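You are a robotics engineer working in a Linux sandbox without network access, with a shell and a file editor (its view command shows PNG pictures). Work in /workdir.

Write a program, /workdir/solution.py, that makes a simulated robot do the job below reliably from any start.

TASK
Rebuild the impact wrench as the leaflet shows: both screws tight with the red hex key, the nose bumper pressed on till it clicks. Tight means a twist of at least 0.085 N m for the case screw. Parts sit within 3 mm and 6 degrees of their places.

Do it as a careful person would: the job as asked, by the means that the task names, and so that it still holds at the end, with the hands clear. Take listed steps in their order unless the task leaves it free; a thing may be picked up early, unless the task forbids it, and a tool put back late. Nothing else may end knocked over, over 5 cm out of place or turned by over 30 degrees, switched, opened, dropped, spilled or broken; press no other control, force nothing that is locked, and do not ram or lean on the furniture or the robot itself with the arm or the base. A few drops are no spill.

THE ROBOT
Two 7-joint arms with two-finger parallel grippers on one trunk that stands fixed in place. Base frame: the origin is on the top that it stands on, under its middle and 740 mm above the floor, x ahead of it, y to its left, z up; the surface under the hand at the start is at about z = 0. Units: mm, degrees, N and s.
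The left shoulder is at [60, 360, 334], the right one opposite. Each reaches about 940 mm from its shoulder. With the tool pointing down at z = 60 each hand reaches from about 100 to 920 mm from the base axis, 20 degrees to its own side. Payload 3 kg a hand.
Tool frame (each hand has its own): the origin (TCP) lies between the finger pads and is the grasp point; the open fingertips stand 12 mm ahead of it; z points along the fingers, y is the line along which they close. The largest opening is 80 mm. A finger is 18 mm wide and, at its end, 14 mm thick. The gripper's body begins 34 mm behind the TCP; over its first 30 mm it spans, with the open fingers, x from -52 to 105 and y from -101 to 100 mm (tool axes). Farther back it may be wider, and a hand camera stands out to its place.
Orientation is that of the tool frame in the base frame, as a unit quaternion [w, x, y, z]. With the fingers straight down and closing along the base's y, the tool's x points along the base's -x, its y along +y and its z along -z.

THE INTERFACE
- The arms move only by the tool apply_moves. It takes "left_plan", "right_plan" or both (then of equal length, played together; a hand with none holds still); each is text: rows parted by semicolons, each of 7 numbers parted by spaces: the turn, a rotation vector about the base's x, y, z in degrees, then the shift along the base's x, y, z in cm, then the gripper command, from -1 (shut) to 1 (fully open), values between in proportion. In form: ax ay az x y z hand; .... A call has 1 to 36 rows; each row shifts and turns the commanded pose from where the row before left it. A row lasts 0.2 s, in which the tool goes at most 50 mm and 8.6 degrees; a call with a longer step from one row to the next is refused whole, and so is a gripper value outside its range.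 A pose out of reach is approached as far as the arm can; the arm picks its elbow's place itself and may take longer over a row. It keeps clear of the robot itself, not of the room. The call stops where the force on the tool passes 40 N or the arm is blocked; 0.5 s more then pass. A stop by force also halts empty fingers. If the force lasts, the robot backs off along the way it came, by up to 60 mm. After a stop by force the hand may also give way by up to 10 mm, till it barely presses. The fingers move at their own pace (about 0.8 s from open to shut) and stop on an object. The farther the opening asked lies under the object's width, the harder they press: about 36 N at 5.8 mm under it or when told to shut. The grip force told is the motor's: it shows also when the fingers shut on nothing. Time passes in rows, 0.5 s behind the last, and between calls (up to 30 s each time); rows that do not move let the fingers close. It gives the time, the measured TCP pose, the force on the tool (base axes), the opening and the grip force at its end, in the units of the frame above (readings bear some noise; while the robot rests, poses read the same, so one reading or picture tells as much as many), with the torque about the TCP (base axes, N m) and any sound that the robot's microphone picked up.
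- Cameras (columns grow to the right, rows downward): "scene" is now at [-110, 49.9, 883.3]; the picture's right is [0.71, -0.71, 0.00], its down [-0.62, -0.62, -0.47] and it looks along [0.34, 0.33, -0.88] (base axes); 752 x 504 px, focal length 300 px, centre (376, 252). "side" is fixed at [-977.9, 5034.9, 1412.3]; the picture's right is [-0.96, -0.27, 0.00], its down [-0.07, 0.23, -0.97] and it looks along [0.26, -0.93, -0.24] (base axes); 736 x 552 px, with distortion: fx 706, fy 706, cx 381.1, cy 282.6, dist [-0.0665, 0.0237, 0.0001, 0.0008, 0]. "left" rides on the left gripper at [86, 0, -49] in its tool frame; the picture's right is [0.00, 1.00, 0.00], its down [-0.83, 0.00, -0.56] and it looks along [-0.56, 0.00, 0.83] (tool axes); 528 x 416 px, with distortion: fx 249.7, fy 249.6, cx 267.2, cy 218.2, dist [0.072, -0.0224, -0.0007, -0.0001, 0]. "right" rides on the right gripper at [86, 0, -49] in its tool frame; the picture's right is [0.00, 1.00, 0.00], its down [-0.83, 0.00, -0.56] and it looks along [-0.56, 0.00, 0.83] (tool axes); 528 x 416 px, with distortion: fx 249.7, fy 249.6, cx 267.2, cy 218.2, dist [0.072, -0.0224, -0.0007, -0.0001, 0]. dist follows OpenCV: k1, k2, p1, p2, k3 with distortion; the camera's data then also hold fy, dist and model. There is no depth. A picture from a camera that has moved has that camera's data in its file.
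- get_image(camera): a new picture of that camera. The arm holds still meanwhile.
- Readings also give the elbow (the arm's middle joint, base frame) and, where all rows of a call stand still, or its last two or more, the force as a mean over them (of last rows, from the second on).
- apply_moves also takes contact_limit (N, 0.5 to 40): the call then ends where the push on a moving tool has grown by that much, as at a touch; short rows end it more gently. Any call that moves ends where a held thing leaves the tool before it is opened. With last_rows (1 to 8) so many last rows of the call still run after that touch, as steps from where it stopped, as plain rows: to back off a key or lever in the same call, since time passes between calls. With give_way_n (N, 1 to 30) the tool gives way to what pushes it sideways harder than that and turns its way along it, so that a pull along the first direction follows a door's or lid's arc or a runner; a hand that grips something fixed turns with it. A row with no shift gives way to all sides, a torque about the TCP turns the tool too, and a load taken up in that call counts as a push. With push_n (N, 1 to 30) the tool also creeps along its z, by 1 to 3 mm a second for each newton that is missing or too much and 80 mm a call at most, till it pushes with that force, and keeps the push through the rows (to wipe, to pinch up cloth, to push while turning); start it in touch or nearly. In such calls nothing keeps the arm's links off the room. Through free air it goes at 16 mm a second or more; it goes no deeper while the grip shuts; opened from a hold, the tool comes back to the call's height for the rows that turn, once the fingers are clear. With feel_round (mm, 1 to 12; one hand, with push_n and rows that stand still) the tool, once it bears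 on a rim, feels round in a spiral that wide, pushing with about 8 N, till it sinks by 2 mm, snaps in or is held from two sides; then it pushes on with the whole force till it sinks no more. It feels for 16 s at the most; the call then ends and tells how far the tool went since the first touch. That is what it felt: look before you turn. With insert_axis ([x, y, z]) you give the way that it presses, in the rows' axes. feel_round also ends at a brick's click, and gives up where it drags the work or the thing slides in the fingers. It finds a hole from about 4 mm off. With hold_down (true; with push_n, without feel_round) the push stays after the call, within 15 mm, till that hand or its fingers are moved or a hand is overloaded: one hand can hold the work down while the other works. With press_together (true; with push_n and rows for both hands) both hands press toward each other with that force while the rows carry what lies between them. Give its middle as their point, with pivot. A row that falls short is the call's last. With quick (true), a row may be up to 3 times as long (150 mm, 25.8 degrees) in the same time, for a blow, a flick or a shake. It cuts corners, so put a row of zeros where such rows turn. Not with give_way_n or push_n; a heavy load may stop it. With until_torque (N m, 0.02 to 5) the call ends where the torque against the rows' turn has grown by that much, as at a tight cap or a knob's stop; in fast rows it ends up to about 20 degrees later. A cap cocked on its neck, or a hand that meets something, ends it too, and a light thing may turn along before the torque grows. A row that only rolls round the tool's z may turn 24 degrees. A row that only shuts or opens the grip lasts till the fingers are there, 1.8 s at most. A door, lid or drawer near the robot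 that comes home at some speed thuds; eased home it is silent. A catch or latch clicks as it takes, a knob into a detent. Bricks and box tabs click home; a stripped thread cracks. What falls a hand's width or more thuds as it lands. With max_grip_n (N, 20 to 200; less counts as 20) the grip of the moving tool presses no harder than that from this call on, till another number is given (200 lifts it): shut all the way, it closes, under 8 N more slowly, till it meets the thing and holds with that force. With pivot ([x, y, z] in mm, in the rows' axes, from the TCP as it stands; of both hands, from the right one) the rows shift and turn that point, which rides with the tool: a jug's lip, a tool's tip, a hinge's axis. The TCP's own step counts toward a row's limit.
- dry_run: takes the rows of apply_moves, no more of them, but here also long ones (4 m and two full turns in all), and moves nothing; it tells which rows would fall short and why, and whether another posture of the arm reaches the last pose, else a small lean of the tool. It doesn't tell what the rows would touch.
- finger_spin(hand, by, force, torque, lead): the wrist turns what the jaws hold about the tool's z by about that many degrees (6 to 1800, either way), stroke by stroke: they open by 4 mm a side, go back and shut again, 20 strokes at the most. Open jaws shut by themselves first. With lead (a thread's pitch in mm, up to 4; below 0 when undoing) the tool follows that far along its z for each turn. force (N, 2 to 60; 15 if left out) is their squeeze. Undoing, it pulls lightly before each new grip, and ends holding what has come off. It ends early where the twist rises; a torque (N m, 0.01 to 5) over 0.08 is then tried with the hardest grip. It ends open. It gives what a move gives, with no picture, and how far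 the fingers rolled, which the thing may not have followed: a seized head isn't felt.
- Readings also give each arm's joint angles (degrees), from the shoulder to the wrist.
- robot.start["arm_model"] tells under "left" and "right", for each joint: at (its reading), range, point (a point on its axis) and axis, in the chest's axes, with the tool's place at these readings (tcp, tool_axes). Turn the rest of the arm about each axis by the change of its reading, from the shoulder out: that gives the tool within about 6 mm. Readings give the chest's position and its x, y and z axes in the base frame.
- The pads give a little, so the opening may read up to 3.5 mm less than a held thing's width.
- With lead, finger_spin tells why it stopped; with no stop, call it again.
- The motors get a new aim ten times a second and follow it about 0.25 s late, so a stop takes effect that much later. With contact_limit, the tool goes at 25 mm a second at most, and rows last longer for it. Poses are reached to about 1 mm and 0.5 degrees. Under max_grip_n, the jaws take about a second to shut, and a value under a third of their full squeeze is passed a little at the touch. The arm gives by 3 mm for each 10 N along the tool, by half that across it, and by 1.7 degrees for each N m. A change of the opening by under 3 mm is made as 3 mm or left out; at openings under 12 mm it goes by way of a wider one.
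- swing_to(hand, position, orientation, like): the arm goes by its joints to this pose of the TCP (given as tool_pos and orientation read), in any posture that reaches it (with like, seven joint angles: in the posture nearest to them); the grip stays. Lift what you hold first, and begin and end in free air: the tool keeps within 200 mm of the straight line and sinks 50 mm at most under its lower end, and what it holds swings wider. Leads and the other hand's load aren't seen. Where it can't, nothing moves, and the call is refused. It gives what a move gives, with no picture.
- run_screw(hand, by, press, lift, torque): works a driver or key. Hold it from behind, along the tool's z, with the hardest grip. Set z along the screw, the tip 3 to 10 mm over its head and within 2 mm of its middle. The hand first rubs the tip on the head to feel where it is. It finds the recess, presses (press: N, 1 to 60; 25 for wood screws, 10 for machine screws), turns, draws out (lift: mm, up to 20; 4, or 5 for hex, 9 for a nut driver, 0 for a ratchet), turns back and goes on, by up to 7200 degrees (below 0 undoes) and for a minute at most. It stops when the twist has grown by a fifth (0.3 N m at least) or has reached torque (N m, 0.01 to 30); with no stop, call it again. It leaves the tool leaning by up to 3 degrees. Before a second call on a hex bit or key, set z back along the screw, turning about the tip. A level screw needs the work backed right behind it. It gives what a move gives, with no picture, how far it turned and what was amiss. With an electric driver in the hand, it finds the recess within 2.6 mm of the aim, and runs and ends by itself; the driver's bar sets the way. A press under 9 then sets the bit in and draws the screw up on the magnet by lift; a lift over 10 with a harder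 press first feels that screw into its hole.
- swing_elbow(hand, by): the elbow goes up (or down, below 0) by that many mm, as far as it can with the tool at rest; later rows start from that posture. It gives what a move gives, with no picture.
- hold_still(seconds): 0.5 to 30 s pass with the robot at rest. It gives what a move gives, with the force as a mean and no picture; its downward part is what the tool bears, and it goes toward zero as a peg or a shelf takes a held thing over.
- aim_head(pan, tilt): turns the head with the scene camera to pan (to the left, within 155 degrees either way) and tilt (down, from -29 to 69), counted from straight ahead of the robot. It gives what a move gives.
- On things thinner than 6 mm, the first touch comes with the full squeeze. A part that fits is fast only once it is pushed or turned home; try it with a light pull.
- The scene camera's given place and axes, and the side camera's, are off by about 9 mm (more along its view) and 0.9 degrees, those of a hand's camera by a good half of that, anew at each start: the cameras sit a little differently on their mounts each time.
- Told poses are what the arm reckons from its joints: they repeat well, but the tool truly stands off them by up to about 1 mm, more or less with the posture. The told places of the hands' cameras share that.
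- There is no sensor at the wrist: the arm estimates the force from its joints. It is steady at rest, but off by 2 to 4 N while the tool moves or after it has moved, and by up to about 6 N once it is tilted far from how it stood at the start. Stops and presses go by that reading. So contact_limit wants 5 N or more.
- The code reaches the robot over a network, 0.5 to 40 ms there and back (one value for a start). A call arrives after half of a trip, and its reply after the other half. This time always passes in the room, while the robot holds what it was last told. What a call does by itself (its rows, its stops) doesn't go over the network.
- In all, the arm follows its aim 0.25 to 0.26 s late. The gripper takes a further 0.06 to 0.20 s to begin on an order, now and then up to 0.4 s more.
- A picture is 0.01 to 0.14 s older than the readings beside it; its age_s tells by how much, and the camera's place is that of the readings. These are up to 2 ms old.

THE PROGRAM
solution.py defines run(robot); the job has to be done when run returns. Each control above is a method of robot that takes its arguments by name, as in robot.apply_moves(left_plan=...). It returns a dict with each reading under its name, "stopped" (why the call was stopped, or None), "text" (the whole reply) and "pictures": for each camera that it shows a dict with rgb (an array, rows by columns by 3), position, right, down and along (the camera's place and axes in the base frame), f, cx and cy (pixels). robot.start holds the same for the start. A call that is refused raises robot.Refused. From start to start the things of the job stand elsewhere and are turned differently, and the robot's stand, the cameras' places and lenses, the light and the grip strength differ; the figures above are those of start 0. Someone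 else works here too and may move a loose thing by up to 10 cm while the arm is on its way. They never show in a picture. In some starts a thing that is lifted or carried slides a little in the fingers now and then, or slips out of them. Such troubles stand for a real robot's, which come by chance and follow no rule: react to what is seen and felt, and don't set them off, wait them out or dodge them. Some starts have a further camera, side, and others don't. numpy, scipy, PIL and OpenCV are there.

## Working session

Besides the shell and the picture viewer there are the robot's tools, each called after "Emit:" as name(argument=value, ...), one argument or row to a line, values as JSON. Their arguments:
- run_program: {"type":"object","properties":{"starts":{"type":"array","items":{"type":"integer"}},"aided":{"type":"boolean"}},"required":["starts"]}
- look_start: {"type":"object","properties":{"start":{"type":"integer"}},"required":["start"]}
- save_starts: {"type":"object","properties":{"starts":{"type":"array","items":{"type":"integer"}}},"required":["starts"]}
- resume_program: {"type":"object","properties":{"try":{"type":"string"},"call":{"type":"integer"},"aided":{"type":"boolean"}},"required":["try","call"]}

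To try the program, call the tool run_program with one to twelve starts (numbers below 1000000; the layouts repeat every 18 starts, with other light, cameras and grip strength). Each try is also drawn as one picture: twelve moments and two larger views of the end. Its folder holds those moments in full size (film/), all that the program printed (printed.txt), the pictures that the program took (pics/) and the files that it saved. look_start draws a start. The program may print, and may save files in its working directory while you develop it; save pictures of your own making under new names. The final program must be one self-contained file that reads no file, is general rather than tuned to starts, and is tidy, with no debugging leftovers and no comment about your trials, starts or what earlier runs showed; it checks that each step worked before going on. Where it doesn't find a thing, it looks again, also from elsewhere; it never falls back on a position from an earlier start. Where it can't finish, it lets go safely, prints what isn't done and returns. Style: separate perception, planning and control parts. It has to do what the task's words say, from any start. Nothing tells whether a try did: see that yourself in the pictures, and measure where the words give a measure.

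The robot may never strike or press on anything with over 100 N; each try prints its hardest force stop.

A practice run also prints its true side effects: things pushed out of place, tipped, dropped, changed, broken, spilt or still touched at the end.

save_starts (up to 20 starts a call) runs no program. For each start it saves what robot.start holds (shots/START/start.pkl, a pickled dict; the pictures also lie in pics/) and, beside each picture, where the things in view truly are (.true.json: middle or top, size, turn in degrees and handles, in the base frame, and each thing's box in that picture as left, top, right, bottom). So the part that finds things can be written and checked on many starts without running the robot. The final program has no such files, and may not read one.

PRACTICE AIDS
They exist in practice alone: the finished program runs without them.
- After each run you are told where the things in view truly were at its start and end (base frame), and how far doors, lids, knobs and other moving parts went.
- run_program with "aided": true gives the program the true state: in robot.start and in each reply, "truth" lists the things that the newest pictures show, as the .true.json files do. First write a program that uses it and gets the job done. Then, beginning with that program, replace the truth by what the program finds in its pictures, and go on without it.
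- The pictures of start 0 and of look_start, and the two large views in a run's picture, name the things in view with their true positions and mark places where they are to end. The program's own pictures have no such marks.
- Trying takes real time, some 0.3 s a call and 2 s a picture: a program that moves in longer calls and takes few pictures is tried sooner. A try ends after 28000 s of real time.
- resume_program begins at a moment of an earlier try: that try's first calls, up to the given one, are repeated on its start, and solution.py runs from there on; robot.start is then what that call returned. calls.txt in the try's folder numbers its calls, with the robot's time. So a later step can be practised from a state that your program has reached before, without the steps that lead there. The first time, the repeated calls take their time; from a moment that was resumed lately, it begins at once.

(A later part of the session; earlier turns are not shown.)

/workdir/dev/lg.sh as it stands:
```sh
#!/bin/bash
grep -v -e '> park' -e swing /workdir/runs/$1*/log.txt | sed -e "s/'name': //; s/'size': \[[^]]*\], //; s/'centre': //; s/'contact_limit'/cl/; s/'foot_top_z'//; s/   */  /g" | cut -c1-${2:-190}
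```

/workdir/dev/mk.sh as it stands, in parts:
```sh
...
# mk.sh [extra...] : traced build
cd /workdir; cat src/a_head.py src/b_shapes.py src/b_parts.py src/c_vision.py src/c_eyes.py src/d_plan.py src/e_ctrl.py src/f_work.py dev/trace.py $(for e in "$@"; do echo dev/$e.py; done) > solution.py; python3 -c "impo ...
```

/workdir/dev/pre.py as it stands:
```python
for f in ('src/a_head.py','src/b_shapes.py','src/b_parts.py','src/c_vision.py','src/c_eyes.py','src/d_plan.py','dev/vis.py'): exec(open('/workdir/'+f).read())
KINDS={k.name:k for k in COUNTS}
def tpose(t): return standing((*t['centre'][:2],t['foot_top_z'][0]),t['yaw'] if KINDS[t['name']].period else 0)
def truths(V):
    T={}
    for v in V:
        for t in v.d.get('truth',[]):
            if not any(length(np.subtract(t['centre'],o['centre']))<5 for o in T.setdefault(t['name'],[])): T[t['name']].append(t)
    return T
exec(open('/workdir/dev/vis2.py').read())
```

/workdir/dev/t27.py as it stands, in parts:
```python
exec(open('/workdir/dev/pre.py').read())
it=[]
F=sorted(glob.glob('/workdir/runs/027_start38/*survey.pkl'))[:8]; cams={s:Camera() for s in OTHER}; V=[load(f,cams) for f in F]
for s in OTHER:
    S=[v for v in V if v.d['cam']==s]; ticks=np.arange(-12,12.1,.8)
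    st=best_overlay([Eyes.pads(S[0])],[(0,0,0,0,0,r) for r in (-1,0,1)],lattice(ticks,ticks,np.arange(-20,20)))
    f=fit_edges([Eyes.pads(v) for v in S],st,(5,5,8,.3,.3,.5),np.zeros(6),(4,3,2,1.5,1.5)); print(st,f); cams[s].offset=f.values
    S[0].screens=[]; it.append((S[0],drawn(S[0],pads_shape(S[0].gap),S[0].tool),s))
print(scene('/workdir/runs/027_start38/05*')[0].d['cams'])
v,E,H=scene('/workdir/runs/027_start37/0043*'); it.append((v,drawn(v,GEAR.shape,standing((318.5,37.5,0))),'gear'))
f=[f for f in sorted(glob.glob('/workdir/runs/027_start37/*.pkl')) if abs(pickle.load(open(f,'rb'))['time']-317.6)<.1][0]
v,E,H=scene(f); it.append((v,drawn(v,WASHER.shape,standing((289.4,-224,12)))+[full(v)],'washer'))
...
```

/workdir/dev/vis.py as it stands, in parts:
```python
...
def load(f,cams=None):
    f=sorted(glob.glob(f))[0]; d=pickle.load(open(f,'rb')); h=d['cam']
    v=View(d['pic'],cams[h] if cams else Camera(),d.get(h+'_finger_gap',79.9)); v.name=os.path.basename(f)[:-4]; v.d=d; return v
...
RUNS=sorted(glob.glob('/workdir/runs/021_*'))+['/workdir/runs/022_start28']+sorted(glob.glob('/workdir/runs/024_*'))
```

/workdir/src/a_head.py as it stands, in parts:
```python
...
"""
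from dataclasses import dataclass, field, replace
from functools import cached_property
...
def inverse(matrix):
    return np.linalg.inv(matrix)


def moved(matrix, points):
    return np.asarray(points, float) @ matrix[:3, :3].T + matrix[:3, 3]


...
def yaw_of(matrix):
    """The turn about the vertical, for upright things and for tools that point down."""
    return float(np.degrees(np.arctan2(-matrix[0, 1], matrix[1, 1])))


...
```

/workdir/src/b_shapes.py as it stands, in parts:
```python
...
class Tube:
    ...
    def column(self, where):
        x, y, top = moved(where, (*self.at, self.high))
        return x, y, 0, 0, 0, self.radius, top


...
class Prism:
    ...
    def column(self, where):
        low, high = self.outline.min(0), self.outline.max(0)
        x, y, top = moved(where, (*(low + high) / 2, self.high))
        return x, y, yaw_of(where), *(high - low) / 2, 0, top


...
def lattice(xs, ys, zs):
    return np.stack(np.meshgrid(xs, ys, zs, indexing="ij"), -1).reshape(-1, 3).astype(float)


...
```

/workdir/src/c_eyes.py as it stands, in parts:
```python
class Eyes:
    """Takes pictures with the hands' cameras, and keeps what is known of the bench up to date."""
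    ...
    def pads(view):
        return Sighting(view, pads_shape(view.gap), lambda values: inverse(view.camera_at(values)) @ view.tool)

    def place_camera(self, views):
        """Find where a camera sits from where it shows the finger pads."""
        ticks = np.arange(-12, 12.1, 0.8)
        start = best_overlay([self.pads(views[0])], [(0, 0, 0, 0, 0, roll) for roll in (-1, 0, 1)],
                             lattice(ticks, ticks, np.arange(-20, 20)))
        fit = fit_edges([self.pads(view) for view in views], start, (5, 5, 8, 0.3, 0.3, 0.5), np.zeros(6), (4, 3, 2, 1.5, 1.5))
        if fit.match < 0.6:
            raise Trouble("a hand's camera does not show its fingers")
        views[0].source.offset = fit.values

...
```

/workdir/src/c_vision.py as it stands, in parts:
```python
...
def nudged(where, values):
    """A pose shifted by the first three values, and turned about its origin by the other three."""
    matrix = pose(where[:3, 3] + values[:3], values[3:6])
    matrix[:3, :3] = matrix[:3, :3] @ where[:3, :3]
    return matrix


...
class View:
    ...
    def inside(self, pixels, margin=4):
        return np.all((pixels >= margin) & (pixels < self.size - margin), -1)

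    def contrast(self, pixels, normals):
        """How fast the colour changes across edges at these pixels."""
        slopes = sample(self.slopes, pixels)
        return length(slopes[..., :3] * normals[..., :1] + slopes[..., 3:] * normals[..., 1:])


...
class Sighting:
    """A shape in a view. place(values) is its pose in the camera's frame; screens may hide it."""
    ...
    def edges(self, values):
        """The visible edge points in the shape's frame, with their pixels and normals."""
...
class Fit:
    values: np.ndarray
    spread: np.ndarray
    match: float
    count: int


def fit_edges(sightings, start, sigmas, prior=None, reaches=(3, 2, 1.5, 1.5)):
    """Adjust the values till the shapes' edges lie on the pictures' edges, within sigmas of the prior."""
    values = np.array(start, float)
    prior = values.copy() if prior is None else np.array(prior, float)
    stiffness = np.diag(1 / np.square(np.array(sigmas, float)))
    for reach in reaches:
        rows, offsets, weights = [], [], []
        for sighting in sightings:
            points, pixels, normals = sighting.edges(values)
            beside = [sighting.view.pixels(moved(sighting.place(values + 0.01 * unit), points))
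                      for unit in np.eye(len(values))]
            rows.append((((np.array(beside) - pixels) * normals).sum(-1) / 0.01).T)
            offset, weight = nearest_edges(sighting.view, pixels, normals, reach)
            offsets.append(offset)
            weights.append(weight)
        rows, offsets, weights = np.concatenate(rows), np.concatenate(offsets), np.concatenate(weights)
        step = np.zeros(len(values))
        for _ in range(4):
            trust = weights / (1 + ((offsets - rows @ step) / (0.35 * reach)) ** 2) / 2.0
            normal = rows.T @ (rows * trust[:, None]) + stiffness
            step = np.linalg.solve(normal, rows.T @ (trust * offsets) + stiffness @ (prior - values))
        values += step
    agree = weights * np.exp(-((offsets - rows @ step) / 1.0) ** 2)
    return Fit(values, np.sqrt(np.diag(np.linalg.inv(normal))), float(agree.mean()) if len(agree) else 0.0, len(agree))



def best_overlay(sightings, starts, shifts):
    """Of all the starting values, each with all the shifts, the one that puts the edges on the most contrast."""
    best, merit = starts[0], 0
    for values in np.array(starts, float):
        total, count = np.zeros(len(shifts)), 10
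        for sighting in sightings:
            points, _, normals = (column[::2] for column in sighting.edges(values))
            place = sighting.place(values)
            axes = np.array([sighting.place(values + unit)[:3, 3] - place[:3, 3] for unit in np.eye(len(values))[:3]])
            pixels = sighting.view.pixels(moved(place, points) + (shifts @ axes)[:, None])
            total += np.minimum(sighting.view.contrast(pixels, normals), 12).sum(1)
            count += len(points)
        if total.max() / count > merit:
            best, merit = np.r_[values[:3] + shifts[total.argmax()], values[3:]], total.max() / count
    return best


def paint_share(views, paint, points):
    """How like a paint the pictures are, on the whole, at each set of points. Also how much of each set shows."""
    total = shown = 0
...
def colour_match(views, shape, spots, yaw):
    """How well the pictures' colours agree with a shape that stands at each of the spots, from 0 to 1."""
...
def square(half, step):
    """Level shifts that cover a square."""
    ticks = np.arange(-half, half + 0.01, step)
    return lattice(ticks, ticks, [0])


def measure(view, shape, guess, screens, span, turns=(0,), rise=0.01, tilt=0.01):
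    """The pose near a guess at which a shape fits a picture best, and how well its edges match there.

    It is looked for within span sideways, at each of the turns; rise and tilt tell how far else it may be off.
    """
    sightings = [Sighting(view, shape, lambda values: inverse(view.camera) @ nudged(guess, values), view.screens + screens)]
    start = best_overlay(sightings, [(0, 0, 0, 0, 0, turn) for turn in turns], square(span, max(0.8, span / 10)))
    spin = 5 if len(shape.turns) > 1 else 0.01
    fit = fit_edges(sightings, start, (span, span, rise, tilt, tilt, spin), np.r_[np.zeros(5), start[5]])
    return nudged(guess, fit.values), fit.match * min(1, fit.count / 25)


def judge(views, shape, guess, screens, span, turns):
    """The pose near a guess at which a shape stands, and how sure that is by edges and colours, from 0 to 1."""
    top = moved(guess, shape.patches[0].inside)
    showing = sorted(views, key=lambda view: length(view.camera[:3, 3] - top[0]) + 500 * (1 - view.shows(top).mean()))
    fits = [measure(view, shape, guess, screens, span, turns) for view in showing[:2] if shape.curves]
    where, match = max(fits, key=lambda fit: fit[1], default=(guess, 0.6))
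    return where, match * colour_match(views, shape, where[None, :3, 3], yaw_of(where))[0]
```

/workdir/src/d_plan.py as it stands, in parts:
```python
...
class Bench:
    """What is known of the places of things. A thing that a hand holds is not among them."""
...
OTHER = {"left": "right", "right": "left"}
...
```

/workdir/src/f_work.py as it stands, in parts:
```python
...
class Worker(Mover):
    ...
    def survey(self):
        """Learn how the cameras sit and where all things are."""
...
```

```bash
cd /workdir; bash dev/lg.sh 027_start38 330 | awk '/> tighten/{f=1} f' | grep -e run_s -e 'grip m' -e '> tighten' -e '< bring' -e '!!' | head -48
```

```text
 859.7  > tighten 1
 874.0  < bring <283.2 -39.7 141.0 y89.5 t0.0>
 874.0  grip m0.57 [ 0.6 -0.1  0.1 -0.4 -0.9  0.2] err[ 0.3  0.4 -0.5] yaw0 tilt0
 875.9  grip m0.54 [ 0.  -0.  0.  -0.1 -0.3 -0.3] err[ 0.7  0.2 -0.6] yaw0 tilt1
 939.6  #570 run_s l <283.4 -36.3 250.2 y-96.6 t0.2> F [-0.3 -1.  0.1] gap 15.0 {'by': 4000, 'press': 10, 'lift': 5, 'torque': 0.15}  turned: 0.0 | stopped: the bit has found no recess
 940.8  grip m0.59 [ 0.1  0.  -0.3  0.3  0.4  0.2] err[ 0.1 -0.1 -0.2] yaw0 tilt1
 941.7  grip m0.50 [ 0.1 -0.1 -0.  0.1  0.3 -0.2] err[-0.1  0.4  0.1] yaw0 tilt1
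 997.1  #576 run_s l <285.6 -42.7 250.6 y129.9 t1.9> F [-0.2  1.4 -1.4] gap 15.0 {'by': 4000, 'press': 10, 'lift': 5, 'torque': 0.15}  turned: 371.0
 998.0  grip m0.63 [-0.3  0.2 -0.2  0.4  1.  0. ] err[ 0.4  0.  -1.3] yaw0 tilt0
1002.3  grip m0.56 [ 0.2 -0.1 -0.2 -0.  -0.  0. ] err[-0.2 -0.1 -1.1] yaw-0 tilt1
1065.6  #582 run_s l <284.6 -41.5 250.1 y126.1 t2.1> F [-0.1  0.  -2.4] gap 15.0 {'by': 4000, 'press': 10, 'lift': 5, 'torque': 0.15}  turned: 71.0
1066.5  grip m0.61 [ 0.2  0.  -0.3 -0.2  0.6 -0. ] err[ 0.  -1.  -0.6] yaw0 tilt1
1070.8  grip m0.56 [ 0.1 -0.1 -0.2 -0.1 -0.1 -0.1] err[ 0.1  0.3 -0.7] yaw1 tilt1
1118.8  #588 run_s l <285.5 -41.8 248.5 y143.9 t2.9> F [-0.7  0.3 -1.3] gap 15.0 {'by': 4000, 'press': 10, 'lift': 5, 'torque': 0.15}  turned: 609.0
1119.9  grip m0.63 [-0.4 -0.  0.1  0.2  0.5  0.2] err[-0.4 -0.2 -0.9] yaw-0 tilt0
1123.8  grip m0.59 [ 0.3  0.  -0.3  0.  0.2 -0.1] err[ 0.2 -0.  -0.6] yaw0 tilt1
1176.2  #594 run_s l <285.6 -43.5 240.1 y-146.9 t3.0> F [-0.4  0.3  2.7] gap 15.0 {'by': 4000, 'press': 10, 'lift': 5, 'torque': 0.15}  turned: 292.0 | stopped: the twist has grown
1178.9  > tighten -1
1182.0  < bring <284.0 42.3 141.0 y89.5 t0.0>
1182.0  grip m0.58 [-0.1 -0.  -0.5 -0.2  0.4  0. ] err[ 0.1 -0.1 -0.8] yaw0 tilt2
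1183.9  grip m0.56 [ 0.2  0.  -0.2 -0.  0.1 -0.1] err[ 0.6 -0.3 -0.2] yaw-0 tilt1
1240.4  #605 run_s l <285.2 46.3 248.1 y87.4 t1.3> F [ 0.4  0.1 -1.7] gap 15.0 {'by': 4000, 'press': 10, 'lift': 5, 'torque': 0.15}  turned: 654.0
1241.5  grip m0.64 [-0.1  0.  -0.1  0.3  0.6  0.2] err[-0.4 -0.1 -0.6] yaw0 tilt3
1243.9  grip m0.61 [ 0.1 -0.1 -0.1 -0.  0.1  0.1] err[-0.  -0.4 -0.6] yaw-0 tilt2
1274.7  #612 run_s l <277.1 48.5 243.4 y106.8 t2.0> F [-0.9  1.1 -1.5] gap 15.0 {'by': 4000, 'press': 10, 'lift': 5, 'torque': 0.15}  turned: 93.0 | stopped: the bit has slid off the head
1276.1  grip m0.66 [-0.1  0.1 -0.  0.  -0.5  0.1] err[ 0.5 -0.6 -0.5] yaw-0 tilt2
1281.1  grip m0.59 [ 0.1  0.  -0.2 -0.1  0.3 -0.3] err[-0.1  0.6 -1. ] yaw-0 tilt1
1330.6  #618 run_s l <284.8 46.5 246.3 y88.1 t1.2> F [ 0.7  0.5 -0.1] gap 15.0 {'by': 4000, 'press': 10, 'lift': 5, 'torque': 0.15}  turned: 655.0
1331.8  grip m0.64 [-0.1 -0.  0.  0.1  0.2  0. ] err[-0.  0.3 -0.2] yaw0 tilt3
1334.1  grip m0.57 [ 0.  -0.  -0.1  0.  0.2  0.1] err[-0.4 -0.3 -1. ] yaw-0 tilt3
1398.3  #625 run_s l <281.1 43.4 243.7 y65.7 t1.5> F [-0.3 -0.5 -1.4] gap 15.0 {'by': 4000, 'press': 10, 'lift': 5, 'torque': 0.15}  turned: 0.0 | stopped: the bit has found no recess
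1399.6  grip m0.68 [ 0.1  0.1 -0.2 -0.2 -0.  -0.1] err[ 0.2 -0.2 -1.1] yaw-0 tilt3
1404.3  grip m0.57 [ 0.3  0.  -0.1 -0.2 -0.2  0.2] err[ 0.4  0.3 -1.1] yaw-0 tilt1
1438.3  #632 run_s l <284.9 46.2 238.8 y129.2 t2.5> F [ 0.2 -0.8  1.9] gap 15.0 {'by': 4000, 'press': 10, 'lift': 5, 'torque': 0.15}  turned: 314.0 | stopped: the twist has grown
1443.6  < bring <225.6 -310.0 4.0 y0.1 t0.0>
1443.6  grip m0.56 [-0.3 -0.  -0.  0.2  0.2 -0.2] err[-0.1 -0.7 -0.7] yaw0 tilt1
1445.2  grip m0.63 [ 0.1  0.1 -0.1  0.2  0.1 -0.4] err[ 0.  -0.4 -0.9] yaw1 tilt1
1475.0  < bring <283.6 1.3 149.0 y89.5 t0.0>
1475.0  grip m0.47 [ 0.2 -0.  0.1  0.  -0.4 -0. ] err[ 0.3 -0.  -0.7] yaw0 tilt0
1476.7  grip m0.51 [-0.1 -0.  0.  -0.  0.1 -0. ] err[ 0.5 -0.7 -0.3] yaw0 tilt0
```

```bash
cd /workdir; bash dev/lg.sh 027_start38 170 | awk '/> fit thrust/{f=1} /> fit hammer case/{f=0} f' | grep -v -e '> aim' -e '< aim' -e '> find' -e '< find' -e 'measure fix' | head -36
```

```text
 571.8  > fit thrust washer seat<284.7 -0.1 142.0 y0.2 t0.0>
 571.8  > take washer<289.9 -124.2 12.0 y0.0 t0.0> seat<284.7 -0.1 142.0 y0.2 t0.0>
 571.8  > make_room washer<289.9 -124.2 12.0 y0.0 t0.0> []
 571.8  > take case<377.1 -137.9 -0.0 y7.9 t0.0>
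 571.8  > grasp case<377.1 -137.9 -0.0 y7.9 t0.0> Reach(right <377.1 -137.9 92.5 y7.9 t0.0> hover65 c6 q[ 30.  -8.  6. 158.  2.  29.  26.])
 578.1  #372 apply r <377.3 -137.5 157.3 y8.0 t0.3> F [ 0.8  1.1 -0.7] gap 47.5  
 578.1  measure hammer case m0.67 [ 1.2 -0.5 -0.  0.  -0.  0.3] err[-0.8  0.6 -0.5] yaw0 tilt0
 580.4  #374 apply r <377.6 -138.5 132.9 y8.0 t0.4> F [ 0.7  0.7 -1.2] gap 47.5  
 580.4  measure hammer case m0.70 [ 0.1 -0.2 -0.  0.  -0.  -0. ] err[-0.7  0.4 -0.5] yaw0 tilt0
 582.9  #377 apply r <378.2 -138.2 91.9 y8.0 t0.4> F [1.5 0.4 0.8] gap 47.5 {cl: 8}  
 584.3  #378 apply r <378.2 -138.1 92.0 y8.0 t0.3> F [0.7 0.  2.4] gap 31.8  
 585.2  #379 apply r <377.5 -138.6 104.9 y8.0 t0.4> F [ 1.6  1.4 -2.4] gap 31.8  
 587.0  #381 apply r <377.4 -139.3 212.1 y8.0 t0.4> F [ 1.9  2.6 -5.3] gap 31.8  
 587.0  < grasp True
 587.0  < take right
 587.0  > set_down right
 587.0  > put right seat<290.0 210.0 0.0 y-0.0 t0.0>
 587.0  > insert right seat<290.0 210.0 0.0 y-0.0 t0.0>
 587.0  > bring right seat<290.0 210.0 0.0 y-0.0 t0.0>
 590.2  < bring <290.0 210.0 0.0 y0.1 t0.0>
 590.2  grip m0.59 [-0.4 -0.1 -0.  0.  -0.4 -0. ] err[ 0.2 -0.2 -0.7] yaw0 tilt0
 593.2  #386 apply r <289.8 210.0 101.9 y0.1 t0.2> F [ 1.3  1.2 -3.2] gap 31.8  
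 593.2  grip m0.65 [ 0.  -0.  -0.  -0.1  0.2 -0. ] err[-0.1  0.5  0.1] yaw0 tilt0
 594.1  #388 apply r <290.0 209.5 100.4 y-0.3 t0.5> F [ 1.4 -1.2 -2.6] gap 31.8  
 596.4  #389 apply r <290.1 210.2 91.9 y-0.3 t0.5> F [ 0.2  0.1 -1.9] gap 31.8 {cl: 6}  stopped in row 8 (right hand): TOUCH
 596.4  < insert <290.0 210.0 0.0 y0.1 t0.0>
 596.4  > let_go right <290.0 210.0 0.0 y0.1 t0.0>
 597.6  #390 apply r <290.2 210.3 92.0 y0.2 t0.5> F [-0.1  0.1  1.7] gap 39.8  
 598.5  #391 apply r <289.9 209.8 106.8 y0.2 t0.5> F [ 0.5  0.3 -1.9] gap 39.8  
 599.5  #393 apply r <290.1 209.7 137.1 y0.2 t0.5> F [ 0.4  1.4 -2.5] gap 39.8  
 599.5  < let_go case<290.0 210.0 0.0 y0.1 t0.0>
 599.5  measure hammer case m0.61 [ 0.3  0.3 -0.  0.  -0.  -0.3] err[-0.7  0.3 -0.5] yaw-0 tilt0
 599.5  > grasp washer<289.9 -124.2 12.0 y0.0 t0.0> Reach(right <289.9 -124.2 20.5 y90.0 t0.0> hover112 c65 q[ 49. -12.  -4. 169.  -2.  23. -43.])
 607.2  #397 apply r <290.0 -123.8 131.8 y90.0 t0.2> F [1.6 0.4 0. ] gap 51.8  
 607.2  measure thrust washer m0.82 [-0.2 -1.  -0.  -0.  0.  0. ] err[-0.3 -0.1 -0.5] yaw-0 tilt0
 609.4  #399 apply r <289.4 -125.3 61.0 y90.0 t0.0> F [0.4 0.2 0.6] gap 51.8  
```

```bash
cd /workdir; bash dev/lg.sh 027_start38 190 | awk '$1>=609.4 && $1<690' | grep -v -e '> aim' -e '< aim' -e '> find' -e '< find' -e 'measure fix' | head -34
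```

```text
 609.4  #399 apply r <289.4 -125.3 61.0 y90.0 t0.0> F [0.4 0.2 0.6] gap 51.8  
 609.4  measure thrust washer m0.70 [ 0.1 -0.3 -0.  -0.  0.  0. ] err[-0.2 -0.4 -0.5] yaw-0 tilt0
 611.9  #402 apply r <289.8 -125.3 20.3 y90.0 t0.2> F [0.4 1.4 0.2] gap 51.8 {cl: 8}  
 613.1  #403 apply r <289.8 -125.4 20.1 y90.0 t0.2> F [0.4 1.4 0.3] gap 35.0  
 614.0  #404 apply r <289.4 -125.2 36.7 y90.0 t0.2> F [ 1.  0.8 -0.8] gap 35.0  
 615.6  #406 apply r <289.1 -125.7 128.3 y90.0 t0.0> F [ 0.2 -0.1 -0.9] gap 35.0  
 615.6  < grasp True
 615.6  < take right
 615.6  > insert right seat<284.7 -0.1 142.0 y0.2 t0.0>
 615.6  > bring right seat<284.7 -0.1 142.0 y0.2 t0.0>
 620.2  < bring <284.7 -0.1 142.0 y-59.8 t0.0>
 620.2  grip m0.59 [-0.9 -0.1  0.4 -0.  0.5 -0. ] err[ 0.4  0.3 -0.2] yaw-0 tilt0
 621.3  #412 apply r <283.7 0.6 194.7 y30.1 t0.6> F [ 2.1 -1.1 -1. ] gap 35.0  
 621.3  grip m0.62 [-0.4 -0.  0.2  0.  -0.2 -0. ] err[ 1.5  0.3 -0.8] yaw-0 tilt0
 622.1  #414 apply r <283.2 -0.3 192.4 y30.0 t0.5> F [ 1.7  0.6 -0.3] gap 35.0  
 625.0  #415 apply r <283.1 0.6 181.3 y30.0 t0.8> F [ 1.5  1.7 -0.1] gap 35.0 {cl: 6}  stopped in row 12 (right hand): TOUCH
 642.2  #416 apply r <284.2 2.3 179.9 y29.1 t0.6> F [-3.5 -2.4  8. ] gap 35.0 {'push_n': 10, 'feel_round': 3}  the right tool went since the first touch: [0.8, 2.0, -1.0]
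 643.3  #417 apply r <284.1 -1.0 196.4 y31.0 t0.5> F [ 2.7 -0.3 -1.3] gap 35.0  
 643.3  grip m0.21 [ 0.3  0.1 -0.1  0.  -0.9 -0. ] err[ 1.  1.1 -2. ] yaw0 tilt42
 644.3  #419 apply r <283.1 0.6 195.5 y30.5 t0.5> F [ 1.6 -0.1 -0.9] gap 35.0  
 644.3  grip m0.21 [ 0.4  0.  0.1 -0.  -0.7 -0. ] err[ 1.1  0.4 -2.1] yaw0 tilt42
 645.3  #421 apply r <283.3 0.5 193.1 y30.5 t0.5> F [ 0.8  2.3 -0.2] gap 35.0  
 648.4  #422 apply r <283.7 0.4 179.5 y30.5 t0.5> F [ 2.2  1.7 -1.5] gap 35.0 {cl: 6}  stopped in row 13 (right hand): TOUCH
 665.5  #423 apply r <282.9 -0.6 179.0 y28.8 t0.5> F [4.8 1.3 7.2] gap 35.0 {'push_n': 10, 'feel_round': 3}  the right tool went since the first touch: [-0.7, -1.2, -0.5]
 666.6  #424 apply r <281.8 -1.4 195.8 y31.2 t0.0> F [ 0.9  1.3 -2.1] gap 35.0  
 666.6  grip m0.22 [ 0.1  0.  0.1 -0.  -0.2 -0. ] err[ 0.9  0.3 -1.6] yaw0 tilt43
 667.6  #426 apply r <284.4 -0.8 194.9 y30.7 t0.5> F [ 0.2  0.1 -0.5] gap 35.0  
 667.6  grip m0.23 [ 0.1  0.  0.1  0.  -0.4 -0. ] err[ 1.1  0.2 -2.5] yaw0 tilt44
 668.6  #428 apply r <283.8 0.2 193.2 y30.2 t0.6> F [-1.  -0.5  0.2] gap 35.0  
 671.4  #429 apply r <283.9 0.6 178.8 y30.4 t0.5> F [ 0.8 -1.1 -0.2] gap 35.0 {cl: 6}  stopped in row 11 (right hand): TOUCH
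 688.3  #430 apply r <282.1 2.3 178.9 y29.4 t0.8> F [ 2.4 -2.  9.8] gap 35.0 {'push_n': 10, 'feel_round': 3}  the right tool went since the first touch: [-1.7, 1.6, -0.1]
 689.5  #431 apply r <283.4 -0.7 195.6 y31.3 t0.4> F [ 0.6  0.9 -2.3] gap 35.0  
 689.5  !! insert Trouble('the thrust washer does not go in')
 689.5  !! fit Trouble('the thrust washer does not go in')
```

```bash
cd /workdir; cp -r src dev/src_v2; python3 - <<'E'
import re
def sub(f,a,b,n=1):
    s=open(f).read(); assert s.count(a)>=1,(f,a); open(f,'w').write(s.replace(a,b) if n==0 else s.replace(a,b,n))
V='src/c_vision.py'; Y='src/c_eyes.py'; W='src/f_work.py'; C='src/e_ctrl.py'
sub('src/a_head.py','from dataclasses import','from copy import copy\nfrom dataclasses import')
sub(V,'''    spread: np.ndarray
''','')
sub(V,'Fit(values, np.sqrt(np.diag(np.linalg.inv(normal))), float','Fit(values, float')
sub(V,'''


def best_overlay(sightings, starts, shifts):
    """Of all the starting values, each with all the shifts, the one that puts the edges on the most contrast."""
    best, merit = starts[0], 0
    for values in np.array(starts, float):
        total, count = np.zeros(len(shifts)), 10
        for sighting in sightings:
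            points, _, normals = (column[::2] for column in sighting.edges(values))
            place = sighting.place(values)
            axes = np.array([sighting.place(values + unit)[:3, 3] - place[:3, 3] for unit in np.eye(len(values))[:3]])
            pixels = sighting.view.pixels(moved(place, points) + (shifts @ axes)[:, None])
            total += np.minimum(sighting.view.contrast(pixels, normals), 12).sum(1)
            count += len(points)
        if total.max() / count > merit:
            best, merit = np.r_[values[:3] + shifts[total.argmax()], values[3:]], total.max() / count
    return best
''','''

def best_overlay(sighting, starts, shifts, liking=1.0):
    """Of all the starting values, each with all the shifts, the one that puts the edges on the most contrast."""
    view, best, most = sighting.view, np.array(starts[0], float), 0
    for values in np.array(starts, float):
        points, _, normals = (column[::2] for column in sighting.edges(values))
        place = sighting.place(values)
        axes = np.array([sighting.place(values + unit)[:3, 3] - place[:3, 3] for unit in np.eye(6)[:3]])
        pixels = view.pixels(moved(place, points) + (shifts @ axes)[:, None])
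        merits = liking * (np.minimum(view.contrast(pixels, normals), 12) * view.inside(pixels, 0)).sum(1) / (len(points) + 10)
        if merits.max() > most:
            best, most = np.r_[values[:3] + shifts[merits.argmax()], values[3:]], merits.max()
    return best
''')
sub(V,'''def measure(view, shape, guess, screens, span, turns=(0,), rise=0.01, tilt=0.01):''','''def measure(view, shape, guess, screens, span, turns=(0,), rise=0.01, tilt=0.01, by_colour=False):''')
sub(V,'''    sightings = [Sighting(view, shape, lambda values: inverse(view.camera) @ nudged(guess, values), view.screens + screens)]
    start = best_overlay(sightings, [(0, 0, 0, 0, 0, turn) for turn in turns], square(span, max(0.8, span / 10)))
''','''    sighting = Sighting(view, shape, lambda values: inverse(view.camera) @ nudged(guess, values), view.screens + screens)
    shifts = square(span, max(0.8, span / 10))
    liking = 0.3 + np.maximum(0, colour_match([view], shape, guess[:3, 3] + shifts, yaw_of(guess))) if by_colour else 1
    start = best_overlay(sighting, [(0, 0, 0, 0, 0, turn) for turn in turns], shifts, liking)
''')
sub(V,'fit = fit_edges(sightings, start, (span,','fit = fit_edges([sighting], start, (span,')
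sub(V,'screens, span, turns) for view in showing[:2]','screens, span, turns, by_colour=True) for view in showing[:2]')
sub(Y,'''        """Find where a camera sits from where it shows the finger pads."""
        ticks = np.arange(-12, 12.1, 0.8)
        start = best_overlay([self.pads(views[0])], [(0, 0, 0, 0, 0, roll) for roll in (-1, 0, 1)],
                             lattice(ticks, ticks, np.arange(-20, 20)))
''','''        """Find where a camera sits from where it shows the finger pads, which are the same in all its views."""
        steady = copy(views[0])
        steady.slopes = np.median([view.slopes for view in views], 0)
        starts = [(0, 0, depth, 0, 0, roll) for depth in range(-32, 33) for roll in (-1, 0, 1)]
        start = best_overlay(self.pads(steady), starts, square(16, 0.8))
''')
open('dev/t28.py','w').write('''exec(open('/workdir/dev/pre.py').read())
for r in RUNS+sorted(glob.glob('/workdir/runs/02[67]_*')):
    E=Eyes(None,Bench()); V=[load(f,E.cameras) for f in sorted(glob.glob(r+'/*survey.pkl'))[:8]]; t0=time.time(); out=[]
    fe=fit_edges
    def fit_edges(*a):
        f=fe(*a); out.append('%s m%.2f n%d'%(f.values[:3].round(0),f.match,f.count)); return f
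    for s in OTHER:
        try: E.place_camera([v for v in V if v.d['cam']==s])
        except Trouble: out.append('FAIL')
    fit_edges=fe; print(r[-2:],*out,'%.0fs'%(time.time()-t0),flush=True)
''')
E
python3 dev/t28.py
```

```text
18 [-1.  3. -3.] m0.95 n328 [-1. -5. -6.] m0.93 n328 4s
19 [ 4.  1. -6.] m0.94 n328 [-3. -1. -7.] m0.97 n328 4s
21 [-5.  1.  4.] m0.96 n328 [ 4. -0. -1.] m0.95 n328 4s
22 [-3. -1. -1.] m0.97 n328 [ 2. -1.  9.] m0.94 n328 4s
23 [2. 3. 3.] m0.95 n328 [-4.  1.  2.] m0.96 n328 4s
24 [-7. -4. -2.] m0.94 n328 [3. 2. 8.] m0.97 n328 4s
25 [-3. -1. -0.] m0.94 n328 [ 3. -3.  1.] m0.97 n328 4s
26 [ 6.  1. -0.] m0.95 n328 [2. 4. 8.] m0.94 n328 4s
27 [7. 1. 6.] m0.97 n328 [-0.  6.  5.] m0.94 n328 4s
28 [0. 2. 8.] m0.94 n328 [0. 0. 9.] m0.94 n328 5s
29 [ -2.  -0. -12.] m0.96 n328 [-1. -3.  6.] m0.93 n328 5s
30 [-5. -1.  6.] m0.96 n328 [-5.  3. -3.] m0.96 n328 5s
31 [ 3. -3.  6.] m0.95 n328 [ 2.  0. -1.] m0.97 n328 5s
32 [-2. -1. -0.] m0.97 n328 [2. 2. 1.] m0.96 n328 5s
33 [ 3. -2. -4.] m0.95 n328 [-6.  2. -2.] m0.97 n328 5s
34 [ 4. -0. -7.] m0.96 n328 [ 0.  1. -1.] m0.95 n328 5s
35 [-4. -0. 10.] m0.94 n328 [-1.  5. -2.] m0.96 n328 5s
36 [ 9. -3. -6.] m0.97 n328 [ 2. -1.  4.] m0.94 n328 5s
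37 [ 3.  2. -4.] m0.95 n328 [-1. -2.  2.] m0.97 n328 5s
38 [-3.  6.  6.] m0.95 n328 [ 1. -2. 19.] m0.86 n196 5s
```

```bash
cd /workdir; diff -rq src dev/src_v2; grep -n "best_overlay" src/*.py; cat dev/padcal.pkl >/dev/null && echo ok
```

```text
Files src/a_head.py and dev/src_v2/a_head.py differ
Files src/c_eyes.py and dev/src_v2/c_eyes.py differ
Files src/c_vision.py and dev/src_v2/c_vision.py differ
src/c_eyes.py:25:        start = best_overlay(self.pads(steady), starts, square(16, 0.8))
src/c_eyes.py:112:            start = best_overlay([sighting], [(0, 0, 0, 0, tilt, 0) for tilt in range(-12, 13, 3)],
src/c_vision.py:191:def best_overlay(sighting, starts, shifts, liking=1.0):
src/c_vision.py:257:    start = best_overlay(sighting, [(0, 0, 0, 0, 0, turn) for turn in turns], shifts, liking)
ok
```

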